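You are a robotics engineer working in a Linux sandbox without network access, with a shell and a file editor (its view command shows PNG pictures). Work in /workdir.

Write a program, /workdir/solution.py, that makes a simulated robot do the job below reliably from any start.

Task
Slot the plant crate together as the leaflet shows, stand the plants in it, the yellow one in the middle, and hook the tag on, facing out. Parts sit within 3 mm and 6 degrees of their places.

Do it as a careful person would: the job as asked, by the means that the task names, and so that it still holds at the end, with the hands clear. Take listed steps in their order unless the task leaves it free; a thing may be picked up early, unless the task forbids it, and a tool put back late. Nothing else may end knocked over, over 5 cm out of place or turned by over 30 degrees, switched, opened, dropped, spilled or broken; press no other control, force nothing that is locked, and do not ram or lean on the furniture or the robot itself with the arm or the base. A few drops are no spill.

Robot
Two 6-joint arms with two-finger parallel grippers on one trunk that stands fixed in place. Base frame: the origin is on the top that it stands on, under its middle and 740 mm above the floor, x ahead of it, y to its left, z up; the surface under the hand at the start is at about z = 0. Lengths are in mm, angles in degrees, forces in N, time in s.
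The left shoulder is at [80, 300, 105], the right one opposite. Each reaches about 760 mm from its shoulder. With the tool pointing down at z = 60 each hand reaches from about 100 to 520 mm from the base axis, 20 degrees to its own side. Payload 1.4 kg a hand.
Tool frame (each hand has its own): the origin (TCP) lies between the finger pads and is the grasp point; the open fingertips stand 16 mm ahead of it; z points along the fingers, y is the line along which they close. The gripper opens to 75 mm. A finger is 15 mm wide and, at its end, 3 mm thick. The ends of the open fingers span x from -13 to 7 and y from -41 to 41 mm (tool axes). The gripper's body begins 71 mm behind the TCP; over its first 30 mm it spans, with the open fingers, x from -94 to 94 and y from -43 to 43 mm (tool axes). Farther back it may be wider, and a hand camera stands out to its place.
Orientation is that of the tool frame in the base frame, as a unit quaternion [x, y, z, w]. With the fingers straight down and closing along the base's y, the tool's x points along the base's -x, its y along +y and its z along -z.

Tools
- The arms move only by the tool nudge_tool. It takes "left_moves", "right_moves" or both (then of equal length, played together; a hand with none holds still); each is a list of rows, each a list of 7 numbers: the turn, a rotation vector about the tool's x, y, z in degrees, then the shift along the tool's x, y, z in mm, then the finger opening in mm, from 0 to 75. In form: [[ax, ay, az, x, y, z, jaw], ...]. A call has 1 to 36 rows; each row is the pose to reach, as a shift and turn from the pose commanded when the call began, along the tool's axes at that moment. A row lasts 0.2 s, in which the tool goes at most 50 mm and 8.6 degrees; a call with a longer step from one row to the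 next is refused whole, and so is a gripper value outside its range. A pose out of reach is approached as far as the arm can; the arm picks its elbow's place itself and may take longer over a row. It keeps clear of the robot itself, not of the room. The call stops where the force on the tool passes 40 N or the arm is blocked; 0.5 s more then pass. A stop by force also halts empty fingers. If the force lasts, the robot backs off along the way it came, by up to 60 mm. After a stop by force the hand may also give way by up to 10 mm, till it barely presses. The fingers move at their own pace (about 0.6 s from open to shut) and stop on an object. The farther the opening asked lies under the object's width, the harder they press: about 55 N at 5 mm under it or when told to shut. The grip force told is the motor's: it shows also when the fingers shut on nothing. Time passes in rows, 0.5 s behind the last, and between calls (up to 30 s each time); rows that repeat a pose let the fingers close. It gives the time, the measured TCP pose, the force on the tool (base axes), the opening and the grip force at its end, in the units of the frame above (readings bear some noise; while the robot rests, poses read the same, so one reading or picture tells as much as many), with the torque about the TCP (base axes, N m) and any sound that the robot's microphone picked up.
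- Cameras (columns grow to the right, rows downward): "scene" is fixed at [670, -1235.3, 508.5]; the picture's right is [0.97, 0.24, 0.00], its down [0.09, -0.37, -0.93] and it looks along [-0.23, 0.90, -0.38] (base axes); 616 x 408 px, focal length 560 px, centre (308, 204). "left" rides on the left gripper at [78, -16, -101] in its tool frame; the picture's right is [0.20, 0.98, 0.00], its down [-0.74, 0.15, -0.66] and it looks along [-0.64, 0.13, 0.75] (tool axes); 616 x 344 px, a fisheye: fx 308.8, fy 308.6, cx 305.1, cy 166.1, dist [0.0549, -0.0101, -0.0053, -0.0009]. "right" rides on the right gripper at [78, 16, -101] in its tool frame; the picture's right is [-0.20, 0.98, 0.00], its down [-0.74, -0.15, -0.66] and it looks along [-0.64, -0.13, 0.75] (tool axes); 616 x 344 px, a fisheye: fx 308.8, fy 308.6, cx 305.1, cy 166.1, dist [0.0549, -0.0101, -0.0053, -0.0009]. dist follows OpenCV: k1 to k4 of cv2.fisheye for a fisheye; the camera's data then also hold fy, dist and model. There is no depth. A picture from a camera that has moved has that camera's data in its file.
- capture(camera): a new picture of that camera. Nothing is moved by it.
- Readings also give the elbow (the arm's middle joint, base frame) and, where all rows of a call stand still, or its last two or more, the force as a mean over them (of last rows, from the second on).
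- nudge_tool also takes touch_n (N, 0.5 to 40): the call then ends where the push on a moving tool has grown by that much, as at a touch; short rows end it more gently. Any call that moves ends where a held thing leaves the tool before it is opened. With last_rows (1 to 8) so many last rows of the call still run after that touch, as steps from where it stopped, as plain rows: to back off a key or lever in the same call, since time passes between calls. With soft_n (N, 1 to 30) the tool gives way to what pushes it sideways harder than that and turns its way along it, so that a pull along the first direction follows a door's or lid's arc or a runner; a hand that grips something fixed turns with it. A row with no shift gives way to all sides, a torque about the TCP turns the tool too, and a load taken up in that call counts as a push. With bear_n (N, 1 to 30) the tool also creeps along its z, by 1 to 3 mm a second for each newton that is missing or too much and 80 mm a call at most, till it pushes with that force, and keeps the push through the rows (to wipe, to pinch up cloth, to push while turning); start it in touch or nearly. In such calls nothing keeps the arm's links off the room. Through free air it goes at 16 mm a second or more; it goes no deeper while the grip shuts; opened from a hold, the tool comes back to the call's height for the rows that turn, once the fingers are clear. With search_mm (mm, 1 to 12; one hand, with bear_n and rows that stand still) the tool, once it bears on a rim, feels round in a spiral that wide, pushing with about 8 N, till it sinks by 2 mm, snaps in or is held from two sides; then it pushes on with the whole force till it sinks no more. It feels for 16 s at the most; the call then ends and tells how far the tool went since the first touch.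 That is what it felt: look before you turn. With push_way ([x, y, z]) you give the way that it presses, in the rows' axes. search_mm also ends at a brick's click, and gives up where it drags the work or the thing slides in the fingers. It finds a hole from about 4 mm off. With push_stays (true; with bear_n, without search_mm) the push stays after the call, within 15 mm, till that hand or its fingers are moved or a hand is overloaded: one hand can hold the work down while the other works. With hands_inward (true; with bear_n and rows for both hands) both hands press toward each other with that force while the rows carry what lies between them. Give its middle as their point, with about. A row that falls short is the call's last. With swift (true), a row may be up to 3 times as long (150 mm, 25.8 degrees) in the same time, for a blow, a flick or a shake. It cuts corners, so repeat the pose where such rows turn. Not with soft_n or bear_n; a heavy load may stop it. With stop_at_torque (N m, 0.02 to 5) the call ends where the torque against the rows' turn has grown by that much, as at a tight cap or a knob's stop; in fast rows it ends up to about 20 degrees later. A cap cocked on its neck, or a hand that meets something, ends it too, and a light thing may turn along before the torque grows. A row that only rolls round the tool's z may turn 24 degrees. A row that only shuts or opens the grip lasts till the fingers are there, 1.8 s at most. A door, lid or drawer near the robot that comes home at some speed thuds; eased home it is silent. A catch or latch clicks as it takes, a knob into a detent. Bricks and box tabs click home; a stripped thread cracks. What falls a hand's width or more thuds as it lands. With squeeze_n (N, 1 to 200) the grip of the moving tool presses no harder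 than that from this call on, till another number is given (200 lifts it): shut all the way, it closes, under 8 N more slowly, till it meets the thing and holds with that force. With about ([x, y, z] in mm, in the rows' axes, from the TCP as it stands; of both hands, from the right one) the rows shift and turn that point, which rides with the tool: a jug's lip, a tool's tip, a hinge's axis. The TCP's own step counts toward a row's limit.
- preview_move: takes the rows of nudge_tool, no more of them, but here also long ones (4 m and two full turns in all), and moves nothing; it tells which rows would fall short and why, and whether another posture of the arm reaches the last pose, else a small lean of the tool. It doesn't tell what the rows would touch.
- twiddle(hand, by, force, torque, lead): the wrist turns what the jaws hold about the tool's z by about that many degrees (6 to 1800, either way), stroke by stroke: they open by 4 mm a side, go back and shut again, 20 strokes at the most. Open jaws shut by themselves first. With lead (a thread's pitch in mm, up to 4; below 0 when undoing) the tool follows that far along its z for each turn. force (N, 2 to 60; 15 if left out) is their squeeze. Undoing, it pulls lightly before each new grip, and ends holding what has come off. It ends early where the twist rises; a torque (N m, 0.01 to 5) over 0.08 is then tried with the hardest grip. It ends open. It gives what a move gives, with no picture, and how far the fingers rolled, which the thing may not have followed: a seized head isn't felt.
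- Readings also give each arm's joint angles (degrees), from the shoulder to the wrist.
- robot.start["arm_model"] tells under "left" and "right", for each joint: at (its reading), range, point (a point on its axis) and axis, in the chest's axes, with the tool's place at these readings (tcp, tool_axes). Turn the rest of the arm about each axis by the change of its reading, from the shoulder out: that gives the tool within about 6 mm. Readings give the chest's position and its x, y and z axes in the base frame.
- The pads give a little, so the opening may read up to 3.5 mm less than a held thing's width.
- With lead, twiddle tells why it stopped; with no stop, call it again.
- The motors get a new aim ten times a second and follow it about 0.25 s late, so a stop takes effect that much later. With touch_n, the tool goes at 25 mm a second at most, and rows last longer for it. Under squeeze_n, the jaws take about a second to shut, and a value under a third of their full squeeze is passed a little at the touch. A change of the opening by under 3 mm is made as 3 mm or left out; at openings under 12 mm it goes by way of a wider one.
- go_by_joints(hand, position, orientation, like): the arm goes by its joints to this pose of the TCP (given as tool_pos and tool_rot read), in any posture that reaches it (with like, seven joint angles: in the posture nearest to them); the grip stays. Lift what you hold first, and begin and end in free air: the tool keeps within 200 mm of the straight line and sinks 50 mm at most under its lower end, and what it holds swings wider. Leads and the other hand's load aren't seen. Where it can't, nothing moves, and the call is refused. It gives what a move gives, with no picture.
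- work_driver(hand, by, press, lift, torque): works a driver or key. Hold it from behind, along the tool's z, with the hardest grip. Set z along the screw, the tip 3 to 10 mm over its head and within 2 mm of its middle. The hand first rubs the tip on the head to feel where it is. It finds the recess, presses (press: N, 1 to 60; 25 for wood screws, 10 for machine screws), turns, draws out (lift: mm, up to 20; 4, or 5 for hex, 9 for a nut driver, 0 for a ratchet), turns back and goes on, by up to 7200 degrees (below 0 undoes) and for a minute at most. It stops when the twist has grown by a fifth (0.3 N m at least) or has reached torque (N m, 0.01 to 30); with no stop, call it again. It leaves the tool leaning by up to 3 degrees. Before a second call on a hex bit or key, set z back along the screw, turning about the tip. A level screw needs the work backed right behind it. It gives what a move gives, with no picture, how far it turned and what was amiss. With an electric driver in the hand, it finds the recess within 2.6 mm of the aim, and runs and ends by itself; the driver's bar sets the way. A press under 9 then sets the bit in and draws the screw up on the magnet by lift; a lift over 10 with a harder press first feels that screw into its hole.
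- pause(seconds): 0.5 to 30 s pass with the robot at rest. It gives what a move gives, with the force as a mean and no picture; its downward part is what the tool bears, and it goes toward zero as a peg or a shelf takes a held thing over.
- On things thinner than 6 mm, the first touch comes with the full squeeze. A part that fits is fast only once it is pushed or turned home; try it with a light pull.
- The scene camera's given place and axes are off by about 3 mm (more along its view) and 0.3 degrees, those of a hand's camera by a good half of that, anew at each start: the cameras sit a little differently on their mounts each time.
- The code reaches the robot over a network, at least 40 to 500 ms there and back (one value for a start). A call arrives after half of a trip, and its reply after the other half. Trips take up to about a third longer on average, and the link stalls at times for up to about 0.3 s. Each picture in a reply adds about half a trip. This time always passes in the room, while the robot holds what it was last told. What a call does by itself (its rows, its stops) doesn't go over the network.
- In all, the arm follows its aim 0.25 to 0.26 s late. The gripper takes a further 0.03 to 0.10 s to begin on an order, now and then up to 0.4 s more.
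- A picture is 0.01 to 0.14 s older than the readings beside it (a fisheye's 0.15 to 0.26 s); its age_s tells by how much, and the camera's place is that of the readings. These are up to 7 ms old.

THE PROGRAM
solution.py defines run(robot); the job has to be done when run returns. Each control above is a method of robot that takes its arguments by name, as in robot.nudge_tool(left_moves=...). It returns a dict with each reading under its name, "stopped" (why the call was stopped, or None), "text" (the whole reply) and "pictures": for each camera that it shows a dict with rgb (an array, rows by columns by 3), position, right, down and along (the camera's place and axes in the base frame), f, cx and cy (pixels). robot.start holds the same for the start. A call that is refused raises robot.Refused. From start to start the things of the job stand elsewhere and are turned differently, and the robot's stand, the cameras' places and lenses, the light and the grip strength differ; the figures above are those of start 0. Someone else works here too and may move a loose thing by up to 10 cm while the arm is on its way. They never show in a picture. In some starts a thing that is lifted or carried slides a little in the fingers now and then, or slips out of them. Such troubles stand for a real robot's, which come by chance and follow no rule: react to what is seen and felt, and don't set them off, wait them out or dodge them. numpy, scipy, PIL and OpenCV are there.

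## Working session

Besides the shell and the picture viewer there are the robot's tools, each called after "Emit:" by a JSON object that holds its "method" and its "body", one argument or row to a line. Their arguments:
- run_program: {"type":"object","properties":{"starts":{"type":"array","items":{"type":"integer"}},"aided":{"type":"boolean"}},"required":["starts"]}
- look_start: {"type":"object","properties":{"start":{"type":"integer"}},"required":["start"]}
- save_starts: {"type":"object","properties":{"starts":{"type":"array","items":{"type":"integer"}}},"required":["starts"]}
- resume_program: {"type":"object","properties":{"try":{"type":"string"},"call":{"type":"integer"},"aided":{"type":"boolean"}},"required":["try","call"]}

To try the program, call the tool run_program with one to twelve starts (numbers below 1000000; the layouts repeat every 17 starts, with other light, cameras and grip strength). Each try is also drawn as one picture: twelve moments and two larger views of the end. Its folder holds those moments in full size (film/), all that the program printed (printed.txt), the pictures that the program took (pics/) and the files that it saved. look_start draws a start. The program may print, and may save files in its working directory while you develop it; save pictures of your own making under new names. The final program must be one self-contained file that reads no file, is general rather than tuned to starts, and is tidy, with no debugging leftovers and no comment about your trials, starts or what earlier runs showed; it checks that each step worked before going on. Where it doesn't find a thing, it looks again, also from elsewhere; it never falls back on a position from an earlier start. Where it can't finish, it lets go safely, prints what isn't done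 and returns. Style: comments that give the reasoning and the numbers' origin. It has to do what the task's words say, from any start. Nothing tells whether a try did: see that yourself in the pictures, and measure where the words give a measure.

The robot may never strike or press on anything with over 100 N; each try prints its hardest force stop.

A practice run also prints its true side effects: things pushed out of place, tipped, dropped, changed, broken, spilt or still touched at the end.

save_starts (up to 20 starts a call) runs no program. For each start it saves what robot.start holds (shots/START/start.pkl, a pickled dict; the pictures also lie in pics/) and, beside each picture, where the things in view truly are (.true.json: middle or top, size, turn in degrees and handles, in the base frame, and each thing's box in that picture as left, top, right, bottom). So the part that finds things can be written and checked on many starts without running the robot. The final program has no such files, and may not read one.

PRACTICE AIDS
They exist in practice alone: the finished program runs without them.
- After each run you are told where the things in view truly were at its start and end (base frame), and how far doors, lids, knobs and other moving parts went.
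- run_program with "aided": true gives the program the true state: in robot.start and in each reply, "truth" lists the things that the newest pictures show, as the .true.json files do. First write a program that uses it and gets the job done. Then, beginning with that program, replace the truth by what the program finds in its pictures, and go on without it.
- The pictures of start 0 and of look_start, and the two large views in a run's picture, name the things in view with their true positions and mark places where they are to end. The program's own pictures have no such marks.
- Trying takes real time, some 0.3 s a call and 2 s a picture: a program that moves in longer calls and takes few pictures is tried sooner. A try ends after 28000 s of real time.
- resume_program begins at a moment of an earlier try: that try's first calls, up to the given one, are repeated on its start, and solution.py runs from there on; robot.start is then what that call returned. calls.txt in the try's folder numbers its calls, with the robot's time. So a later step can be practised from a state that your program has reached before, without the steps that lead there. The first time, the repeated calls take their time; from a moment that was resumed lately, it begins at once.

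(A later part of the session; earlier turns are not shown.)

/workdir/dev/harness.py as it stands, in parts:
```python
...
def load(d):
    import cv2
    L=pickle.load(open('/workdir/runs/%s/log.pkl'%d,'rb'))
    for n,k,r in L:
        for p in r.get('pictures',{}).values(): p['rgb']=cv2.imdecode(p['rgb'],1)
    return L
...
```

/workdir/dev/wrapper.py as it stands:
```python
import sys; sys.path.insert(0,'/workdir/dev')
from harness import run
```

View /workdir/v/p.png

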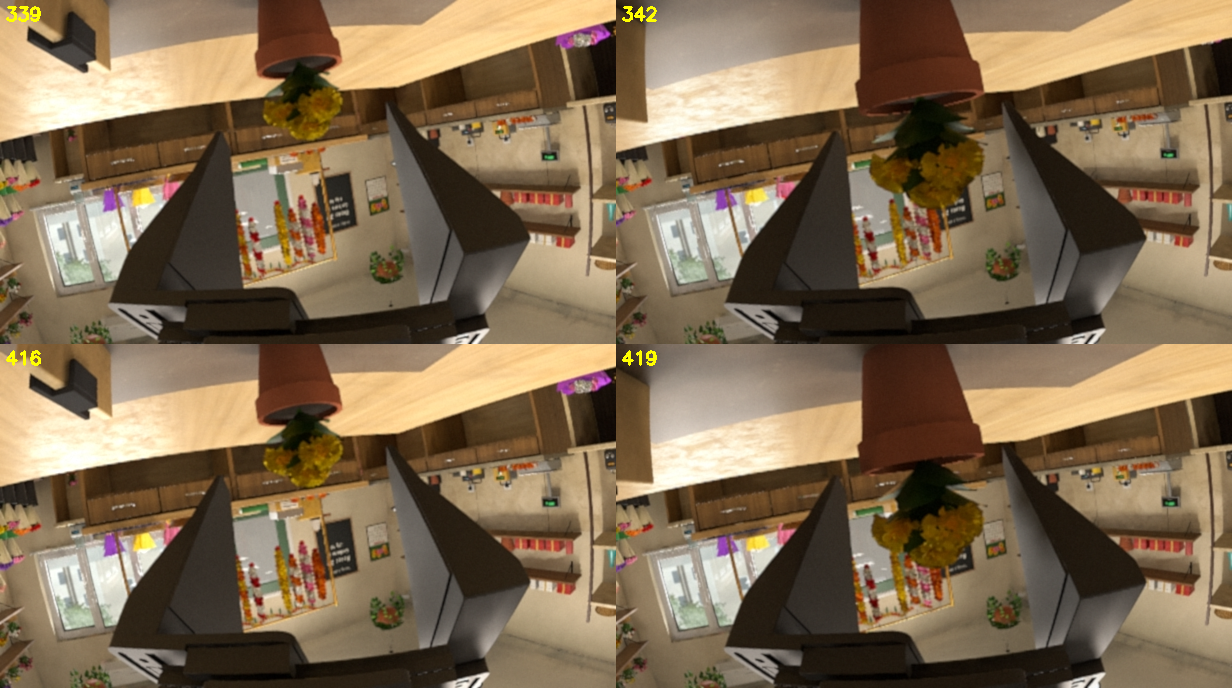

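```bash
cd /workdir; ls runs/020_start22/pics | grep png | tr '\n' ' ' | fold -w 200; echo; grep -c capture runs/020_start22/calls.txt;  grep capture runs/020_start22/calls.txt | awk '{printf "%s ",$1}' | fold -w 200
```

```text
000_left.png 000_right.png 000_scene.png 003_right.png 006_right.png 008_right.png 010_right.png 013_right.png 015_right.png 017_right.png 020_right.png 022_right.png 025_right.png 028_right.png 030_r
ight.png 032_right.png 035_right.png 037_right.png 039_right.png 042_right.png 044_right.png 046_right.png 049_right.png 052_right.png 055_right.png 058_right.png 062_right.png 068_right.png 072_right
.png 074_right.png 077_right.png 079_right.png 082_right.png 084_right.png 089_right.png 092_right.png 096_right.png 101_right.png 105_right.png 107_right.png 110_right.png 112_right.png 115_right.png
 117_right.png 119_right.png 124_right.png 126_right.png 130_right.png 136_right.png 139_right.png 142_right.png 144_right.png 146_right.png 149_right.png 151_right.png 153_right.png 157_right.png 161
_right.png 164_right.png 170_right.png 173_right.png 175_right.png 178_right.png 180_right.png 182_right.png 185_right.png 187_right.png 191_right.png 195_right.png 198_right.png 203_right.png 207_rig
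ht.png 209_right.png 211_right.png 213_right.png 215_right.png 218_right.png 220_right.png 224_right.png 228_right.png 231_right.png 236_right.png 240_right.png 242_right.png 244_right.png 246_right.p
ng 248_right.png 250_right.png 253_right.png 257_right.png 260_right.png 263_right.png 269_right.png 272_right.png 274_right.png 276_right.png 278_right.png 281_right.png 283_right.png 285_right.png 2
87_right.png 291_right.png 294_right.png 298_right.png 303_right.png 306_right.png 308_right.png 311_right.png 313_right.png 315_right.png 317_right.png 319_right.png 324_right.png 327_right.png 330_r
ight.png 335_right.png 337_right.png 341_right.png 344_right.png 349_right.png 352_right.png 354_right.png 357_right.png 359_right.png 361_right.png 363_right.png 367_right.png 369_right.png 371_right
.png 374_right.png 378_right.png 383_right.png 386_right.png 388_right.png 390_right.png 393_right.png 395_right.png 397_right.png 401_right.png 404_right.png 406_right.png 409_right.png 412_right.png
 418_right.png 420_right.png 423_right.png 425_right.png 427_right.png 429_right.png 431_right.png 433_right.png 438_right.png 441_right.png 443_right.png 446_right.png 449_right.png 454_right.png 457
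_right.png 460_right.png 462_right.png 464_right.png 466_right.png 468_right.png 470_right.png 474_right.png 477_right.png 
163
3 5 7 9 11 13 15 17 19 22 24 26 28 30 32 34 36 38 40 42 45 47 49 52 57 60 62 64 66 68 70 74 76 79 84 87 89 91 93 95 97 99 103 105 108 113 116 118 120 122 124 126 128 132 135 138 143 146 148 150 152 15
4 156 158 162 165 168 173 176 178 180 182 184 186 188 192 195 198 203 206 208 210 212 214 216 218 222 225 228 233 236 238 240 242 244 246 248 250 254 257 260 265 268 270 272 274 276 278 280 284 287 29
0 295 297 300 303 308 311 313 315 317 319 321 325 327 329 332 335 340 343 345 347 349 351 353 357 360 362 365 368 373 375 378 380 382 384 386 388 392 395 397 400 403 408 411 413 415 417 419 421 423 42
7 430 
```

```bash
cd /workdir; cat > dev/rawpics.py <<'E'
import cv2,numpy as np,json,sys,glob
d='runs/'+sys.argv[1]; cols=int(sys.argv[2]); ids=[int(a) for a in sys.argv[3:]]
calls=[int(l.split()[0]) for l in open(d+'/calls.txt') if 'capture' in l]
files=sorted(glob.glob(d+'/pics/*_right.png'))[1:]
ims=[]
for i in ids:
    f=files[calls.index(i)]; im=cv2.imread(f); j=json.load(open(f[:-3]+'json'))
    print(i,j['position'],j['along'])
    cv2.putText(im,str(i),(5,20),0,.7,(0,255,255),2); ims.append(im)
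while len(ims)%cols: ims.append(0*ims[0])
cv2.imwrite('v/p.png',np.vstack([np.hstack(ims[k:k+cols]) for k in range(0,len(ims),cols)]))
E
python dev/rawpics.py 020_start22 3 284 287 290 295 297 300 303 308 311
```

```text
284 [240.3, -214.0, 174.1] [0.7991, 0.3084, -0.5161]
287 [426.3, -384.9, 207.3] [0.8263, -0.3706, -0.4241]
290 [473.6, -395.4, 186.8] [0.8556, -0.3914, -0.3387]
295 [438.2, -387.2, 215.0] [0.8434, -0.3888, -0.371]
297 [438.2, -386.7, 215.1] [0.8438, -0.3881, -0.3707]
300 [514.3, -327.7, 175.4] [0.5777, -0.7698, -0.2714]
303 [541.3, -348.8, 115.1] [0.5712, -0.7762, -0.2672]
308 [529.7, -347.9, 128.7] [0.5648, -0.7751, -0.2829]
311 [191.9, -271.6, 262.2] [0.8605, -0.0986, -0.4997]
```

View /workdir/v/p.png

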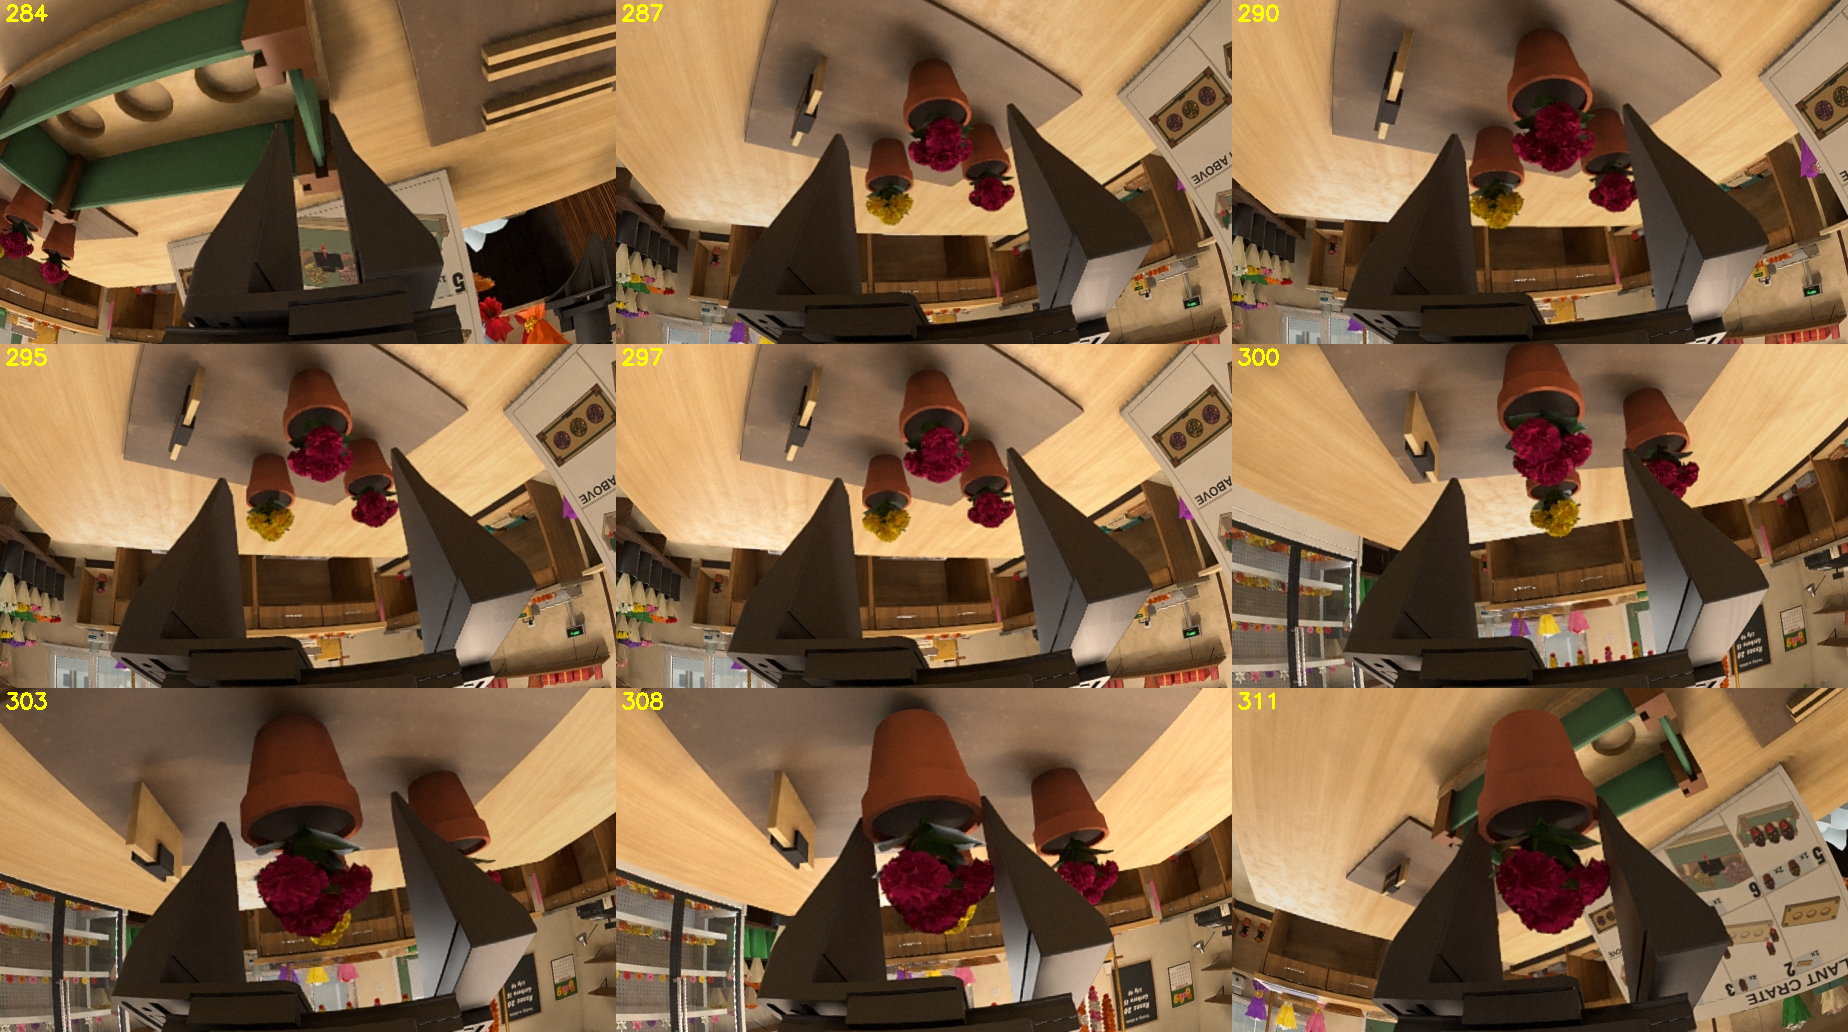

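```bash
cd /workdir; cat > solution.py <<'E'
def run(robot):
    print(robot.start['text'])
E
```

```text
(no output)
```

Emit:
{"method": "resume_program", "body": {
  "try": "020_start22",
  "call": 291
}}

```text
start 22: the program ran to its end; ended at 513 s after 0 calls; force stops 0; side effects: none; picture: runs/022_start22/film.png
truly, at the start (base frame, mm): crate floor middle [409.0, -272.0, 10.0], turned -59.0 degrees; grooved corner post middle [85.0, -69.0, 44.0], turned -45.0 degrees; grooved corner post middle [122.0, -105.0, 44.0], turned 45.0 degrees; grooved corner post middle [159.0, -142.0, 44.0], turned 45.0 degrees; grooved corner post middle [195.0, -179.0, 44.0], turned -45.0 degrees; long slat middle [303.0, 39.0, 33.0], turned -45.0 degrees; long slat middle [260.0, -4.0, 33.0], turned -45.0 degrees; end slat middle [163.0, -19.0, 33.0], turned -45.0 degrees; end slat middle [245.0, -101.0, 33.0], turned -45.0 degrees; pink dwarf dianthus middle [613.0, -445.0, 54.0], turned 32.0 degrees; yellow dwarf dianthus middle [693.0, -537.0, 54.0], turned 102.0 degrees; pink dwarf dianthus middle [725.0, -435.0, 54.0], turned 172.0 degrees; chalk tag middle [568.0, -544.0, 34.0], turned -58.0 degrees; crate timber board middle [218.0, -46.0, 10.0], turned -45.0 degrees; crate plant board middle [653.0, -491.0, 24.0], turned -58.0 degrees; plant crate leaflet middle [655.0, -54.0, 133.0], turned -43.0 degrees
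truly, at the end (base frame, mm): crate floor middle [409.0, -272.0, 10.0], turned -59.0 degrees; grooved corner post middle [313.0, -199.0, 44.0], turned -58.0 degrees; grooved corner post middle [429.0, -390.0, 44.0], turned 31.0 degrees; grooved corner post middle [390.0, -152.0, 44.0], turned -149.0 degrees; grooved corner post middle [506.0, -344.0, 44.0], turned 121.0 degrees; long slat middle [370.0, -296.0, 45.0], turned 121.0 degrees; long slat middle [450.0, -246.0, 45.0], turned 121.0 degrees; end slat middle [351.0, -174.0, 45.0], turned -149.0 degrees; end slat middle [470.0, -369.0, 45.0], turned 32.0 degrees; pink dwarf dianthus middle [613.0, -445.0, 54.0], turned 32.0 degrees; yellow dwarf dianthus middle [693.0, -537.0, 54.0], turned 102.0 degrees; pink dwarf dianthus middle [725.0, -435.0, 54.0], turned 172.0 degrees; chalk tag middle [568.0, -544.0, 34.0], turned -58.0 degrees; crate plant board middle [653.0, -491.0, 24.0], turned -58.0 degrees; plant crate leaflet middle [655.0, -54.0, 133.0], turned -43.0 degrees; crate timber board middle [217.0, -47.0, 10.0], turned -45.0 degrees
time: 513.0
left_tool_pos: [397.9, 296.6, 108.6]
left_tool_rot: [0.0, 1.0, -0.002, -0.006]
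left_contact_force: [-0.5, 0.8, -0.4]
left_moment: [0.0, 0.0, 0.01]
left_width: 75.0
left_gripper_force: 0.1
left_joint angles: [0.4, 25.2, 0.0, 77.4, 78.0, 89.8, 0.4]
left_elbow: [193.1, 299.1, 343.9]
right_tool_pos: [586.5, -443.7, 135.8]
right_tool_rot: [0.138, 0.956, -0.039, 0.257]
right_contact_force: [-18.9, 3.8, -10.3]
right_moment: [0.03, -0.12, 0.05]
right_width: 75.0
right_gripper_force: 0.0
right_joint angles: [-15.1, 54.9, 0.0, 23.4, 71.7, 90.8, 1.1]
right_elbow: [287.9, -360.8, 257.1]
right joints allow a turn about the tool's z of: [120.0, -120.0]
chest position: [0.2, -0.0, 105.1]
chest axes: [[1.0, 0.0, -0.0001], [0.0, 1.0, 0.0], [0.0001, 0.0, 1.0]]
```

Emit:
{"method": "resume_program", "body": {
  "try": "020_start22",
  "call": 292
}}

```text
start 22: the program ran to its end; ended at 514 s after 0 calls; force stops 1, the hardest at 40 N; side effects: none; picture: runs/023_start22/film.png
truly, at the start (base frame, mm): crate floor middle [409.0, -272.0, 10.0], turned -59.0 degrees; grooved corner post middle [85.0, -69.0, 44.0], turned -45.0 degrees; grooved corner post middle [122.0, -105.0, 44.0], turned 45.0 degrees; grooved corner post middle [159.0, -142.0, 44.0], turned 45.0 degrees; grooved corner post middle [195.0, -179.0, 44.0], turned -45.0 degrees; long slat middle [303.0, 39.0, 33.0], turned -45.0 degrees; long slat middle [260.0, -4.0, 33.0], turned -45.0 degrees; end slat middle [163.0, -19.0, 33.0], turned -45.0 degrees; end slat middle [245.0, -101.0, 33.0], turned -45.0 degrees; pink dwarf dianthus middle [613.0, -445.0, 54.0], turned 32.0 degrees; yellow dwarf dianthus middle [693.0, -537.0, 54.0], turned 102.0 degrees; pink dwarf dianthus middle [725.0, -435.0, 54.0], turned 172.0 degrees; chalk tag middle [568.0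, -544.0, 34.0], turned -58.0 degrees; crate timber board middle [218.0, -46.0, 10.0], turned -45.0 degrees; crate plant board middle [653.0, -491.0, 24.0], turned -58.0 degrees; plant crate leaflet middle [655.0, -54.0, 133.0], turned -43.0 degrees
truly, at the end (base frame, mm): crate floor middle [409.0, -272.0, 10.0], turned -59.0 degrees; grooved corner post middle [313.0, -199.0, 44.0], turned -58.0 degrees; grooved corner post middle [429.0, -390.0, 44.0], turned 31.0 degrees; grooved corner post middle [390.0, -152.0, 44.0], turned -149.0 degrees; grooved corner post middle [506.0, -344.0, 44.0], turned 121.0 degrees; long slat middle [370.0, -296.0, 45.0], turned 121.0 degrees; long slat middle [450.0, -246.0, 45.0], turned 121.0 degrees; end slat middle [351.0, -174.0, 45.0], turned -149.0 degrees; end slat middle [470.0, -369.0, 45.0], turned 32.0 degrees; pink dwarf dianthus middle [613.0, -445.0, 54.0], turned 32.0 degrees; yellow dwarf dianthus middle [693.0, -537.0, 54.0], turned 102.0 degrees; pink dwarf dianthus middle [725.0, -435.0, 54.0], turned 172.0 degrees; chalk tag middle [568.0, -544.0, 34.0], turned -58.0 degrees; crate plant board middle [653.0, -491.0, 24.0], turned -58.0 degrees; plant crate leaflet middle [655.0, -54.0, 133.0], turned -43.0 degrees; crate timber board middle [217.0, -47.0, 10.0], turned -45.0 degrees
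time: 514.1
left_tool_pos: [397.9, 296.5, 108.6]
left_tool_rot: [0.0, 1.0, -0.002, -0.006]
left_contact_force: [-0.6, 0.8, -0.4]
left_moment: [0.0, 0.0, 0.01]
left_width: 75.0
left_gripper_force: 0.1
left_joint angles: [0.4, 25.2, 0.0, 77.4, 78.0, 89.8, 0.4]
left_elbow: [193.1, 299.1, 343.9]
right_tool_pos: [579.2, -442.0, 119.8]
right_tool_rot: [0.139, 0.963, -0.035, 0.23]
right_contact_force: [7.7, -3.1, 3.4]
right_moment: [0.04, 0.04, 0.01]
right_width: 75.0
right_gripper_force: 0.0
right_joint angles: [-15.2, 55.1, 0.0, 25.9, 72.2, 90.8, 1.1]
right_elbow: [287.9, -361.8, 256.1]
right joints allow a turn about the tool's z of: [120.0, -120.0]
chest position: [0.2, -0.0, 105.1]
chest axes: [[1.0, 0.0, 0.0], [0.0, 1.0, 0.0], [0.0, 0.0, 1.0]]
stops so far: 1, the hardest at 40 N
stopped in row 3 (right hand): the force on the tool passed its limit at 40 N (the readings are from after the stop); the commanded pose is now the measured one
```

```bash
cd /workdir; cat > dev/forces.py <<'E'
import sys,pickle,numpy as np
rows=[]
for d in sys.argv[1:]:
    L=pickle.load(open(d+'/log.pkl','rb'))
    for i,(n,k,r) in enumerate(L):
        if n=='nudge_tool':
            rows.append((np.linalg.norm(r['right_contact_force']),r['right_joint angles'][3],r['right_tool_pos'][2],d[5:],i))
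a=np.array([r[:3] for r in rows])
for lo,hi in ((0,15),(15,18),(18,21),(21,24),(24,28),(28,35),(35,50),(50,200)):
    k=(a[:,1]>=lo)&(a[:,1]<hi)
    if k.any(): print(lo,hi,k.sum(),np.percentile(a[k,0],[50,90,100]).round(1))
for r in sorted(rows)[::-1][:15]: print(r)
E
python dev/forces.py runs/021_* runs/017_*
```

```text
18 21 3 [3.3 6.3 7.1]
21 24 9 [4.1 7.3 8.8]
24 28 54 [ 4.4  8.8 13.1]
28 35 189 [ 4.1 10.5 15.4]
35 50 365 [ 4.1 10.6 16.1]
50 200 4146 [ 1.8  4.1 13.9]
(np.float64(16.05303709582707), 43.7, 142.4, '017_start24', 364)
(np.float64(15.725139109082628), 38.0, 82.4, '021_start31', 387)
(np.float64(15.41557653803451), 34.0, 125.8, '021_start29', 346)
(np.float64(15.189799208679489), 36.5, 70.0, '017_start18', 334)
(np.float64(15.175308893067054), 38.9, 133.5, '021_start28', 379)
(np.float64(15.159815302304972), 34.0, 76.3, '017_start26', 320)
(np.float64(15.042938542718309), 37.1, 155.0, '021_start31', 320)
(np.float64(14.964959071110085), 34.2, 72.8, '017_start19', 385)
(np.float64(14.964290828502365), 31.2, 126.4, '021_start25', 399)
(np.float64(14.908386901338455), 38.9, 161.7, '021_start32', 301)
(np.float64(14.72345068249967), 42.4, 140.0, '021_start32', 314)
(np.float64(14.536505769957236), 43.2, 143.2, '017_start17', 265)
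(np.float64(14.410412901787375), 34.2, 70.5, '021_start29', 344)
(np.float64(14.315725619052637), 45.0, 133.0, '017_start14', 373)
(np.float64(14.288806808127822), 37.9, 61.7, '017_start11', 290)
```

```bash
cd /workdir; cp dev/wrapper.py solution.py; grep -H "SAY\|FIND\|STAGE" runs/01[4-9]_*/detail.txt runs/02*/detail.txt | grep -v "is built" | cut -c1-170; for d in runs/021_*; do echo $d $(grep -c ERR $d/detail.txt) $(grep -c FAIL $d/detail.txt) $(tail -1 $d/detail.txt); done
```

```text
runs/014_start13/detail.txt:[310] STAGE
runs/014_start15/detail.txt:[309] STAGE
runs/014_start3/detail.txt:[324] STAGE
runs/014_start5/detail.txt:[322] STAGE
runs/014_start5/detail.txt:[331] SAY Trying again: the pink plant is not where it was
runs/014_start5/detail.txt:[331] FIND pink plant
runs/014_start5/detail.txt:[340] SAY Trying again: the pink plant is not where it was
runs/014_start5/detail.txt:[342] FIND pink plant
runs/014_start5/detail.txt:[347] SAY Trying again: the pink plant is not where it was
runs/014_start5/detail.txt:[347] FIND pink plant
runs/014_start5/detail.txt:[358] SAY Trying again: the pink plant is not where it was
runs/014_start5/detail.txt:[358] FIND pink plant
runs/014_start5/detail.txt:[374] SAY Trying again: the pink plant is not where it was
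runs/014_start5/detail.txt:[376] FIND pink plant
runs/014_start5/detail.txt:[386] SAY Trying again: the pink plant is not where it was
runs/014_start5/detail.txt:[388] FIND pink plant
runs/014_start5/detail.txt:[398] SAY Trying again: the pink plant is not where it was
runs/014_start5/detail.txt:[400] FIND pink plant
runs/014_start5/detail.txt:[417] SAY Trying again: the pink plant is not where it was
runs/014_start5/detail.txt:[419] FIND pink plant
runs/014_start5/detail.txt:[429] SAY Stopped: the pink plant is not where it was.  Not done: plant, plant, tag.
runs/015_start10/detail.txt:[157] SAY Trying again: stopped in row 4 (right hand): the held thing left the tool; the commanded pose is now the measured one
runs/015_start10/detail.txt:[160] SAY Stopped: a long slat has left the fingers.  Not done: long slat, long slat, end slat, end slat, plant, plant, plant, tag.
runs/015_start5/detail.txt:[309] STAGE
runs/015_start8/detail.txt:[306] STAGE
runs/015_start9/detail.txt:[331] STAGE
runs/017_start10/detail.txt:[301] SAY Trying again: a plant has left the fingers
runs/017_start10/detail.txt:[303] SAY Trying again: the pink plant is not where it was
runs/017_start10/detail.txt:[303] FIND pink plant
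runs/017_start10/detail.txt:[343] SAY Trying again: the hand is not at the plant
runs/017_start10/detail.txt:[354] SAY Trying again: the hand is not at the plant
runs/017_start10/detail.txt:[365] SAY Trying again: the hand is not at the plant
runs/017_start10/detail.txt:[376] SAY Trying again: the hand is not at the plant
runs/017_start10/detail.txt:[387] SAY Trying again: the hand is not at the plant
runs/017_start10/detail.txt:[398] SAY Trying again: the hand is not at the plant
runs/017_start10/detail.txt:[409] SAY Trying again: the hand is not at the plant
runs/017_start10/detail.txt:[420] SAY Trying again: the hand is not at the plant
runs/017_start10/detail.txt:[431] SAY Stopped: the hand is not at the plant.  Not done: plant, plant, tag.
runs/017_start16/detail.txt:[342] SAY Trying again: the hand is not at the plant
runs/017_start16/detail.txt:[353] SAY Trying again: the hand is not at the plant
runs/017_start16/detail.txt:[364] SAY Trying again: the hand is not at the plant
runs/017_start16/detail.txt:[375] SAY Trying again: the hand is not at the plant
runs/017_start16/detail.txt:[386] SAY Trying again: the hand is not at the plant
runs/017_start16/detail.txt:[397] SAY Trying again: the hand is not at the plant
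runs/017_start16/detail.txt:[408] SAY Trying again: the hand is not at the plant
runs/017_start17/detail.txt:[335] STAGE
runs/017_start24/detail.txt:[326] STAGE
runs/019_start10/detail.txt:[147] SAY Trying again: the post does not go in
runs/019_start10/detail.txt:[245] SAY Trying again: the post does not go in
runs/019_start10/detail.txt:[341] SAY Trying again: the post does not go in
runs/019_start10/detail.txt:[431] SAY Trying again: the post does not go in
runs/019_start10/detail.txt:[534] SAY Trying again: the post does not go in
runs/021_start22/detail.txt:[325] STAGE
runs/021_start25/detail.txt:[315] STAGE
runs/021_start27/detail.txt:[332] STAGE
runs/021_start28/detail.txt:[326] STAGE
runs/021_start32/detail.txt:[316] STAGE
runs/021_start22 67 10 [433] end t 823.4 cpu 191
runs/021_start25 65 15 [421] end t 749.0 cpu 176
runs/021_start27 71 16 [442] end t 891.2 cpu 162
runs/021_start28 72 13 [432] end t 732.4 cpu 167
runs/021_start29 65 13 [399] end t 893.1 cpu 150
runs/021_start30 74 13 [414] end t 816.3 cpu 170
runs/021_start31 75 15 [419] end t 863.5 cpu 152
runs/021_start32 65 16 [422] end t 794.3 cpu 190
```

```bash
cd /workdir; grep -h "FAIL" runs/021_*/detail.txt | cut -c1-120 | awk '{$1=""; print}' | sort | awk '{k=$1" "$2" "$3; c[k]++} END{for(k in c) print c[k],k}' | sort -rn | head -20; echo; grep -H "FAIL False" runs/021_*/detail.txt | cut -c1-200 | head -40
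```

```text
24 held n0 0.00
12 refit end slat
8 refit post n0
5 see yellow plant
5 held n7 0.00
4 held n5 0.00
3 see plant board
3 see other pink
3 held n6 0.00
3 held n10 0.00
2 held n9 0.63
2 held n8 0.64
2 held n16 0.76
2 held n15 0.75
2 held n10 0.57
1 refit post n8
1 refit post n18
1 refit post n11
1 refit long slat
1 held n9 0.65

runs/021_start27/detail.txt:[334]   see plant board n107 0.57 d0 [ 684.2 -496.4  -46.1] off [ 0.  -0.  -0.5 -2.3 -0.8  0.1] FAIL False
```

```bash
cd /workdir; for d in runs/021_*; do echo $d; grep "locate" $d/detail.txt | cut -c1-90; done | head -70; grep -n "held n0 \|held n[0-9] " runs/021_start22/detail.txt runs/021_start25/detail.txt | cut -c1-150
```

```text
runs/021_start22
[42] locate timber board True [200.  -43.2 -44.3] 0.0 off [ 0.   1.4  0.7  2.1 -0.7 -1.6]
[42] locate crate floor True [ 396.8 -268.6  -57.7] 0.0 off [ 0.   1.4  0.7  2.1 -0.7 -1.6
[42] locate plant board True [ 642.2 -484.9  -56.8] 0.0 off [ 0.   1.4  0.7  2.1 -0.7 -1.6
[42] locate pink plant True [ 593.5 -440.     0. ] 8.0 off [ 0.   1.4  0.7  2.1 -0.7 -1.6]
[42] locate yellow plant True [ 670.9 -531.3   -0. ] 8.0 off [ 0.   1.4  0.7  2.1 -0.7 -1.
[42] locate other pink plant True [ 699.  -417.3   -0. ] 8.0 off [ 0.   1.4  0.7  2.1 -0.7
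runs/021_start25
[38] locate timber board True [220.8 -60.2 -37. ] 0.0 off [ 0.  -0.3  0.   0.1  0.4  4. ]
[38] locate crate floor True [ 401.4 -329.6  -50.8] 0.0 off [ 0.  -0.3  0.   0.1  0.4  4. 
[38] locate plant board True [ 649.5 -506.6  -56.6] 0.0 off [ 0.  -0.3  0.   0.1  0.4  4. 
[38] locate pink plant True [ 598.7 -462.7    0. ] 8.0 off [ 0.  -0.3  0.   0.1  0.4  4. ]
[38] locate yellow plant True [ 683.4 -553.1   -0. ] 8.0 off [ 0.  -0.3  0.   0.1  0.4  4.
[38] locate other pink plant True [ 709.7 -441.4   -0. ] 8.0 off [ 0.  -0.3  0.   0.1  0.4
runs/021_start27
[40] locate timber board True [233.  -64.8 -51.1] 0.0 off [ 0.   0.7 -0.9 -2.4 -1.1 -0.3]
[40] locate crate floor True [ 432.1 -318.2  -47.5] 0.0 off [ 0.   0.7 -0.9 -2.4 -1.1 -0.3
[40] locate plant board True [ 683.8 -494.9  -45.6] 0.0 off [ 0.   0.7 -0.9 -2.4 -1.1 -0.3
[40] locate pink plant True [ 634.7 -457.1   -0. ] 8.0 off [ 0.   0.7 -0.9 -2.4 -1.1 -0.3]
[40] locate yellow plant True [ 729.5 -534.3    0. ] 8.0 off [ 0.   0.7 -0.9 -2.4 -1.1 -0.
[40] locate other pink plant True [ 735.3 -421.7    0. ] 8.0 off [ 0.   0.7 -0.9 -2.4 -1.1
runs/021_start28
[38] locate timber board True [236.7 -77.9 -48.7] 0.0 off [ 0.   0.1 -0.4 -0.5  1.6 -0.8]
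[38] locate crate floor True [ 375.7 -344.2  -54.8] 0.0 off [ 0.   0.1 -0.4 -0.5  1.6 -0.8
[38] locate plant board True [ 663.4 -485.1  -55. ] 0.0 off [ 0.   0.1 -0.4 -0.5  1.6 -0.8
[38] locate pink plant True [ 622.  -442.4   -0. ] 8.0 off [ 0.   0.1 -0.4 -0.5  1.6 -0.8]
[38] locate yellow plant True [ 702.1 -530.9   -0. ] 8.0 off [ 0.   0.1 -0.4 -0.5  1.6 -0.
[38] locate other pink plant True [ 726.1 -424.5   -0. ] 8.0 off [ 0.   0.1 -0.4 -0.5  1.6
runs/021_start29
[40] locate timber board True [222.1 -75.7 -51.6] 0.0 off [ 0.  -0.8 -0.3 -0.3  1.6  2.2]
[40] locate crate floor True [ 385.2 -323.2  -61.9] 0.0 off [ 0.  -0.8 -0.3 -0.3  1.6  2.2
[40] locate plant board True [ 661.5 -483.7  -38.3] 0.0 off [ 0.  -0.8 -0.3 -0.3  1.6  2.2
[40] locate pink plant True [ 607.2 -454.8   -0. ] 8.0 off [ 0.  -0.8 -0.3 -0.3  1.6  2.2]
[40] locate yellow plant True [ 711.2 -510.1    0. ] 8.0 off [ 0.  -0.8 -0.3 -0.3  1.6  2.
[40] locate other pink plant True [ 705.6 -404.9    0. ] 8.0 off [ 0.  -0.8 -0.3 -0.3  1.6
runs/021_start30
[38] locate timber board True [242.4 -14.3 -44.9] 0.0 off [0.  0.4 0.5 1.5 1.6 0.1]
[38] locate crate floor True [ 397.2 -232.4  -45. ] 0.0 off [0.  0.4 0.5 1.5 1.6 0.1]
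[38] locate plant board True [ 628.3 -430.3  -59.2] 0.0 off [0.  0.4 0.5 1.5 1.6 0.1]
[38] locate pink plant True [ 580.2 -385.9   -0. ] 8.0 off [0.  0.4 0.5 1.5 1.6 0.1]
[38] locate yellow plant True [ 656.8 -476.8    0. ] 8.0 off [0.  0.4 0.5 1.5 1.6 0.1]
[38] locate other pink plant True [ 685.3 -371.    -0. ] 8.0 off [0.  0.4 0.5 1.5 1.6 0.1]
runs/021_start31
[38] locate timber board True [224.1 -80.3 -44.9] 0.0 off [ 0.   0.5 -0.  -0.5 -2.1  0.4]
[38] locate crate floor True [ 435.5 -290.   -61.3] 0.0 off [ 0.   0.5 -0.  -0.5 -2.1  0.4
[38] locate plant board True [ 647.1 -505.6  -46. ] 0.0 off [ 0.   0.5 -0.  -0.5 -2.1  0.4
[38] locate pink plant True [ 591.7 -469.1   -0. ] 8.0 off [ 0.   0.5 -0.  -0.5 -2.1  0.4]
[38] locate yellow plant True [ 677.9 -539.9   -0. ] 8.0 off [ 0.   0.5 -0.  -0.5 -2.1  0.
[38] locate other pink plant True [ 692.6 -435.    -0. ] 8.0 off [ 0.   0.5 -0.  -0.5 -2.1
runs/021_start32
[38] locate timber board True [218.4 -68.8 -54.3] 0.0 off [ 0.  -0.8  1.   2.9  1.3  0.9]
[38] locate crate floor True [ 399.3 -334.3  -47. ] 0.0 off [ 0.  -0.8  1.   2.9  1.3  0.9
[38] locate plant board True [ 657.7 -479.1  -51.9] 0.0 off [ 0.  -0.8  1.   2.9  1.3  0.9
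[38] locate pink plant True [ 610.6 -437.    -0. ] 8.0 off [ 0.  -0.8  1.   2.9  1.3  0.9]
[38] locate yellow plant True [ 694.1 -516.9    0. ] 8.0 off [ 0.  -0.8  1.   2.9  1.3  0.
[38] locate other pink plant True [ 719.1 -420.6   -0. ] 8.0 off [ 0.  -0.8  1.   2.9  1.3
runs/021_start22/detail.txt:217:[242]   held n8 0.58 d0 [0.9 0.  1.5 0.  0.4 0.1] mount [-1.2  0.1  1.8] w 5.1 FAIL
runs/021_start22/detail.txt:245:[270]   held n7 0.00 d0 [-2.1 -0.   2.  -0.  -0.6  0. ] mount [-1.2  0.1  1.7] w 5.1 FAIL
runs/021_start22/detail.txt:368:[390]   held n0 0.00 d0 [-2.4 -0.4  2.8  0.6  2.3  0.1] mount [-1.2  0.1  1.6] w 50.6 FAIL
runs/021_start22/detail.txt:371:[392]   held n0 0.00 d0 [-2.4 -0.4  2.8  0.6  2.3  0.1] mount [-1.2  0.1  1.6] w 50.6 FAIL
runs/021_start25/detail.txt:145:[172]   held n8 0.59 d0 [-1.4 -0.1  0.7  0.2 -0.1  0.1] mount [ 1.  -0.5 -1.8] w 5.1 FAIL
runs/021_start25/detail.txt:173:[202]   held n9 0.65 d0 [-2.9 -0.1  3.9  0.1  0.   0.1] mount [ 1.  -0.4 -2. ] w 5.1 FAIL
runs/021_start25/detail.txt:201:[230]   held n7 0.00 d0 [-1.2  0.  -0.1  0.  -0.2  0. ] mount [ 0.9 -0.4 -2.2] w 5.1 FAIL
runs/021_start25/detail.txt:236:[262]   held n5 0.00 d0 [-0.5 -0.   1.1  0.1 -0.1  0.1] mount [ 0.8 -0.3 -2.4] w 5.1 FAIL
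runs/021_start25/detail.txt:239:[264]   held n4 0.00 d0 [-0.5 -0.   1.1  0.1 -0.1  0.1] mount [ 0.8 -0.3 -2.4] w 5.1 FAIL
runs/021_start25/detail.txt:355:[378]   held n0 0.00 d0 [ 2.4  0.1  2.5 -0.2  0.8  0.2] mount [ 0.8 -0.3 -2.9] w 51.2 FAIL
runs/021_start25/detail.txt:358:[380]   held n0 0.00 d0 [ 2.4  0.1  2.5 -0.2  0.8  0.2] mount [ 0.8 -0.3 -2.9] w 51.2 FAIL
```

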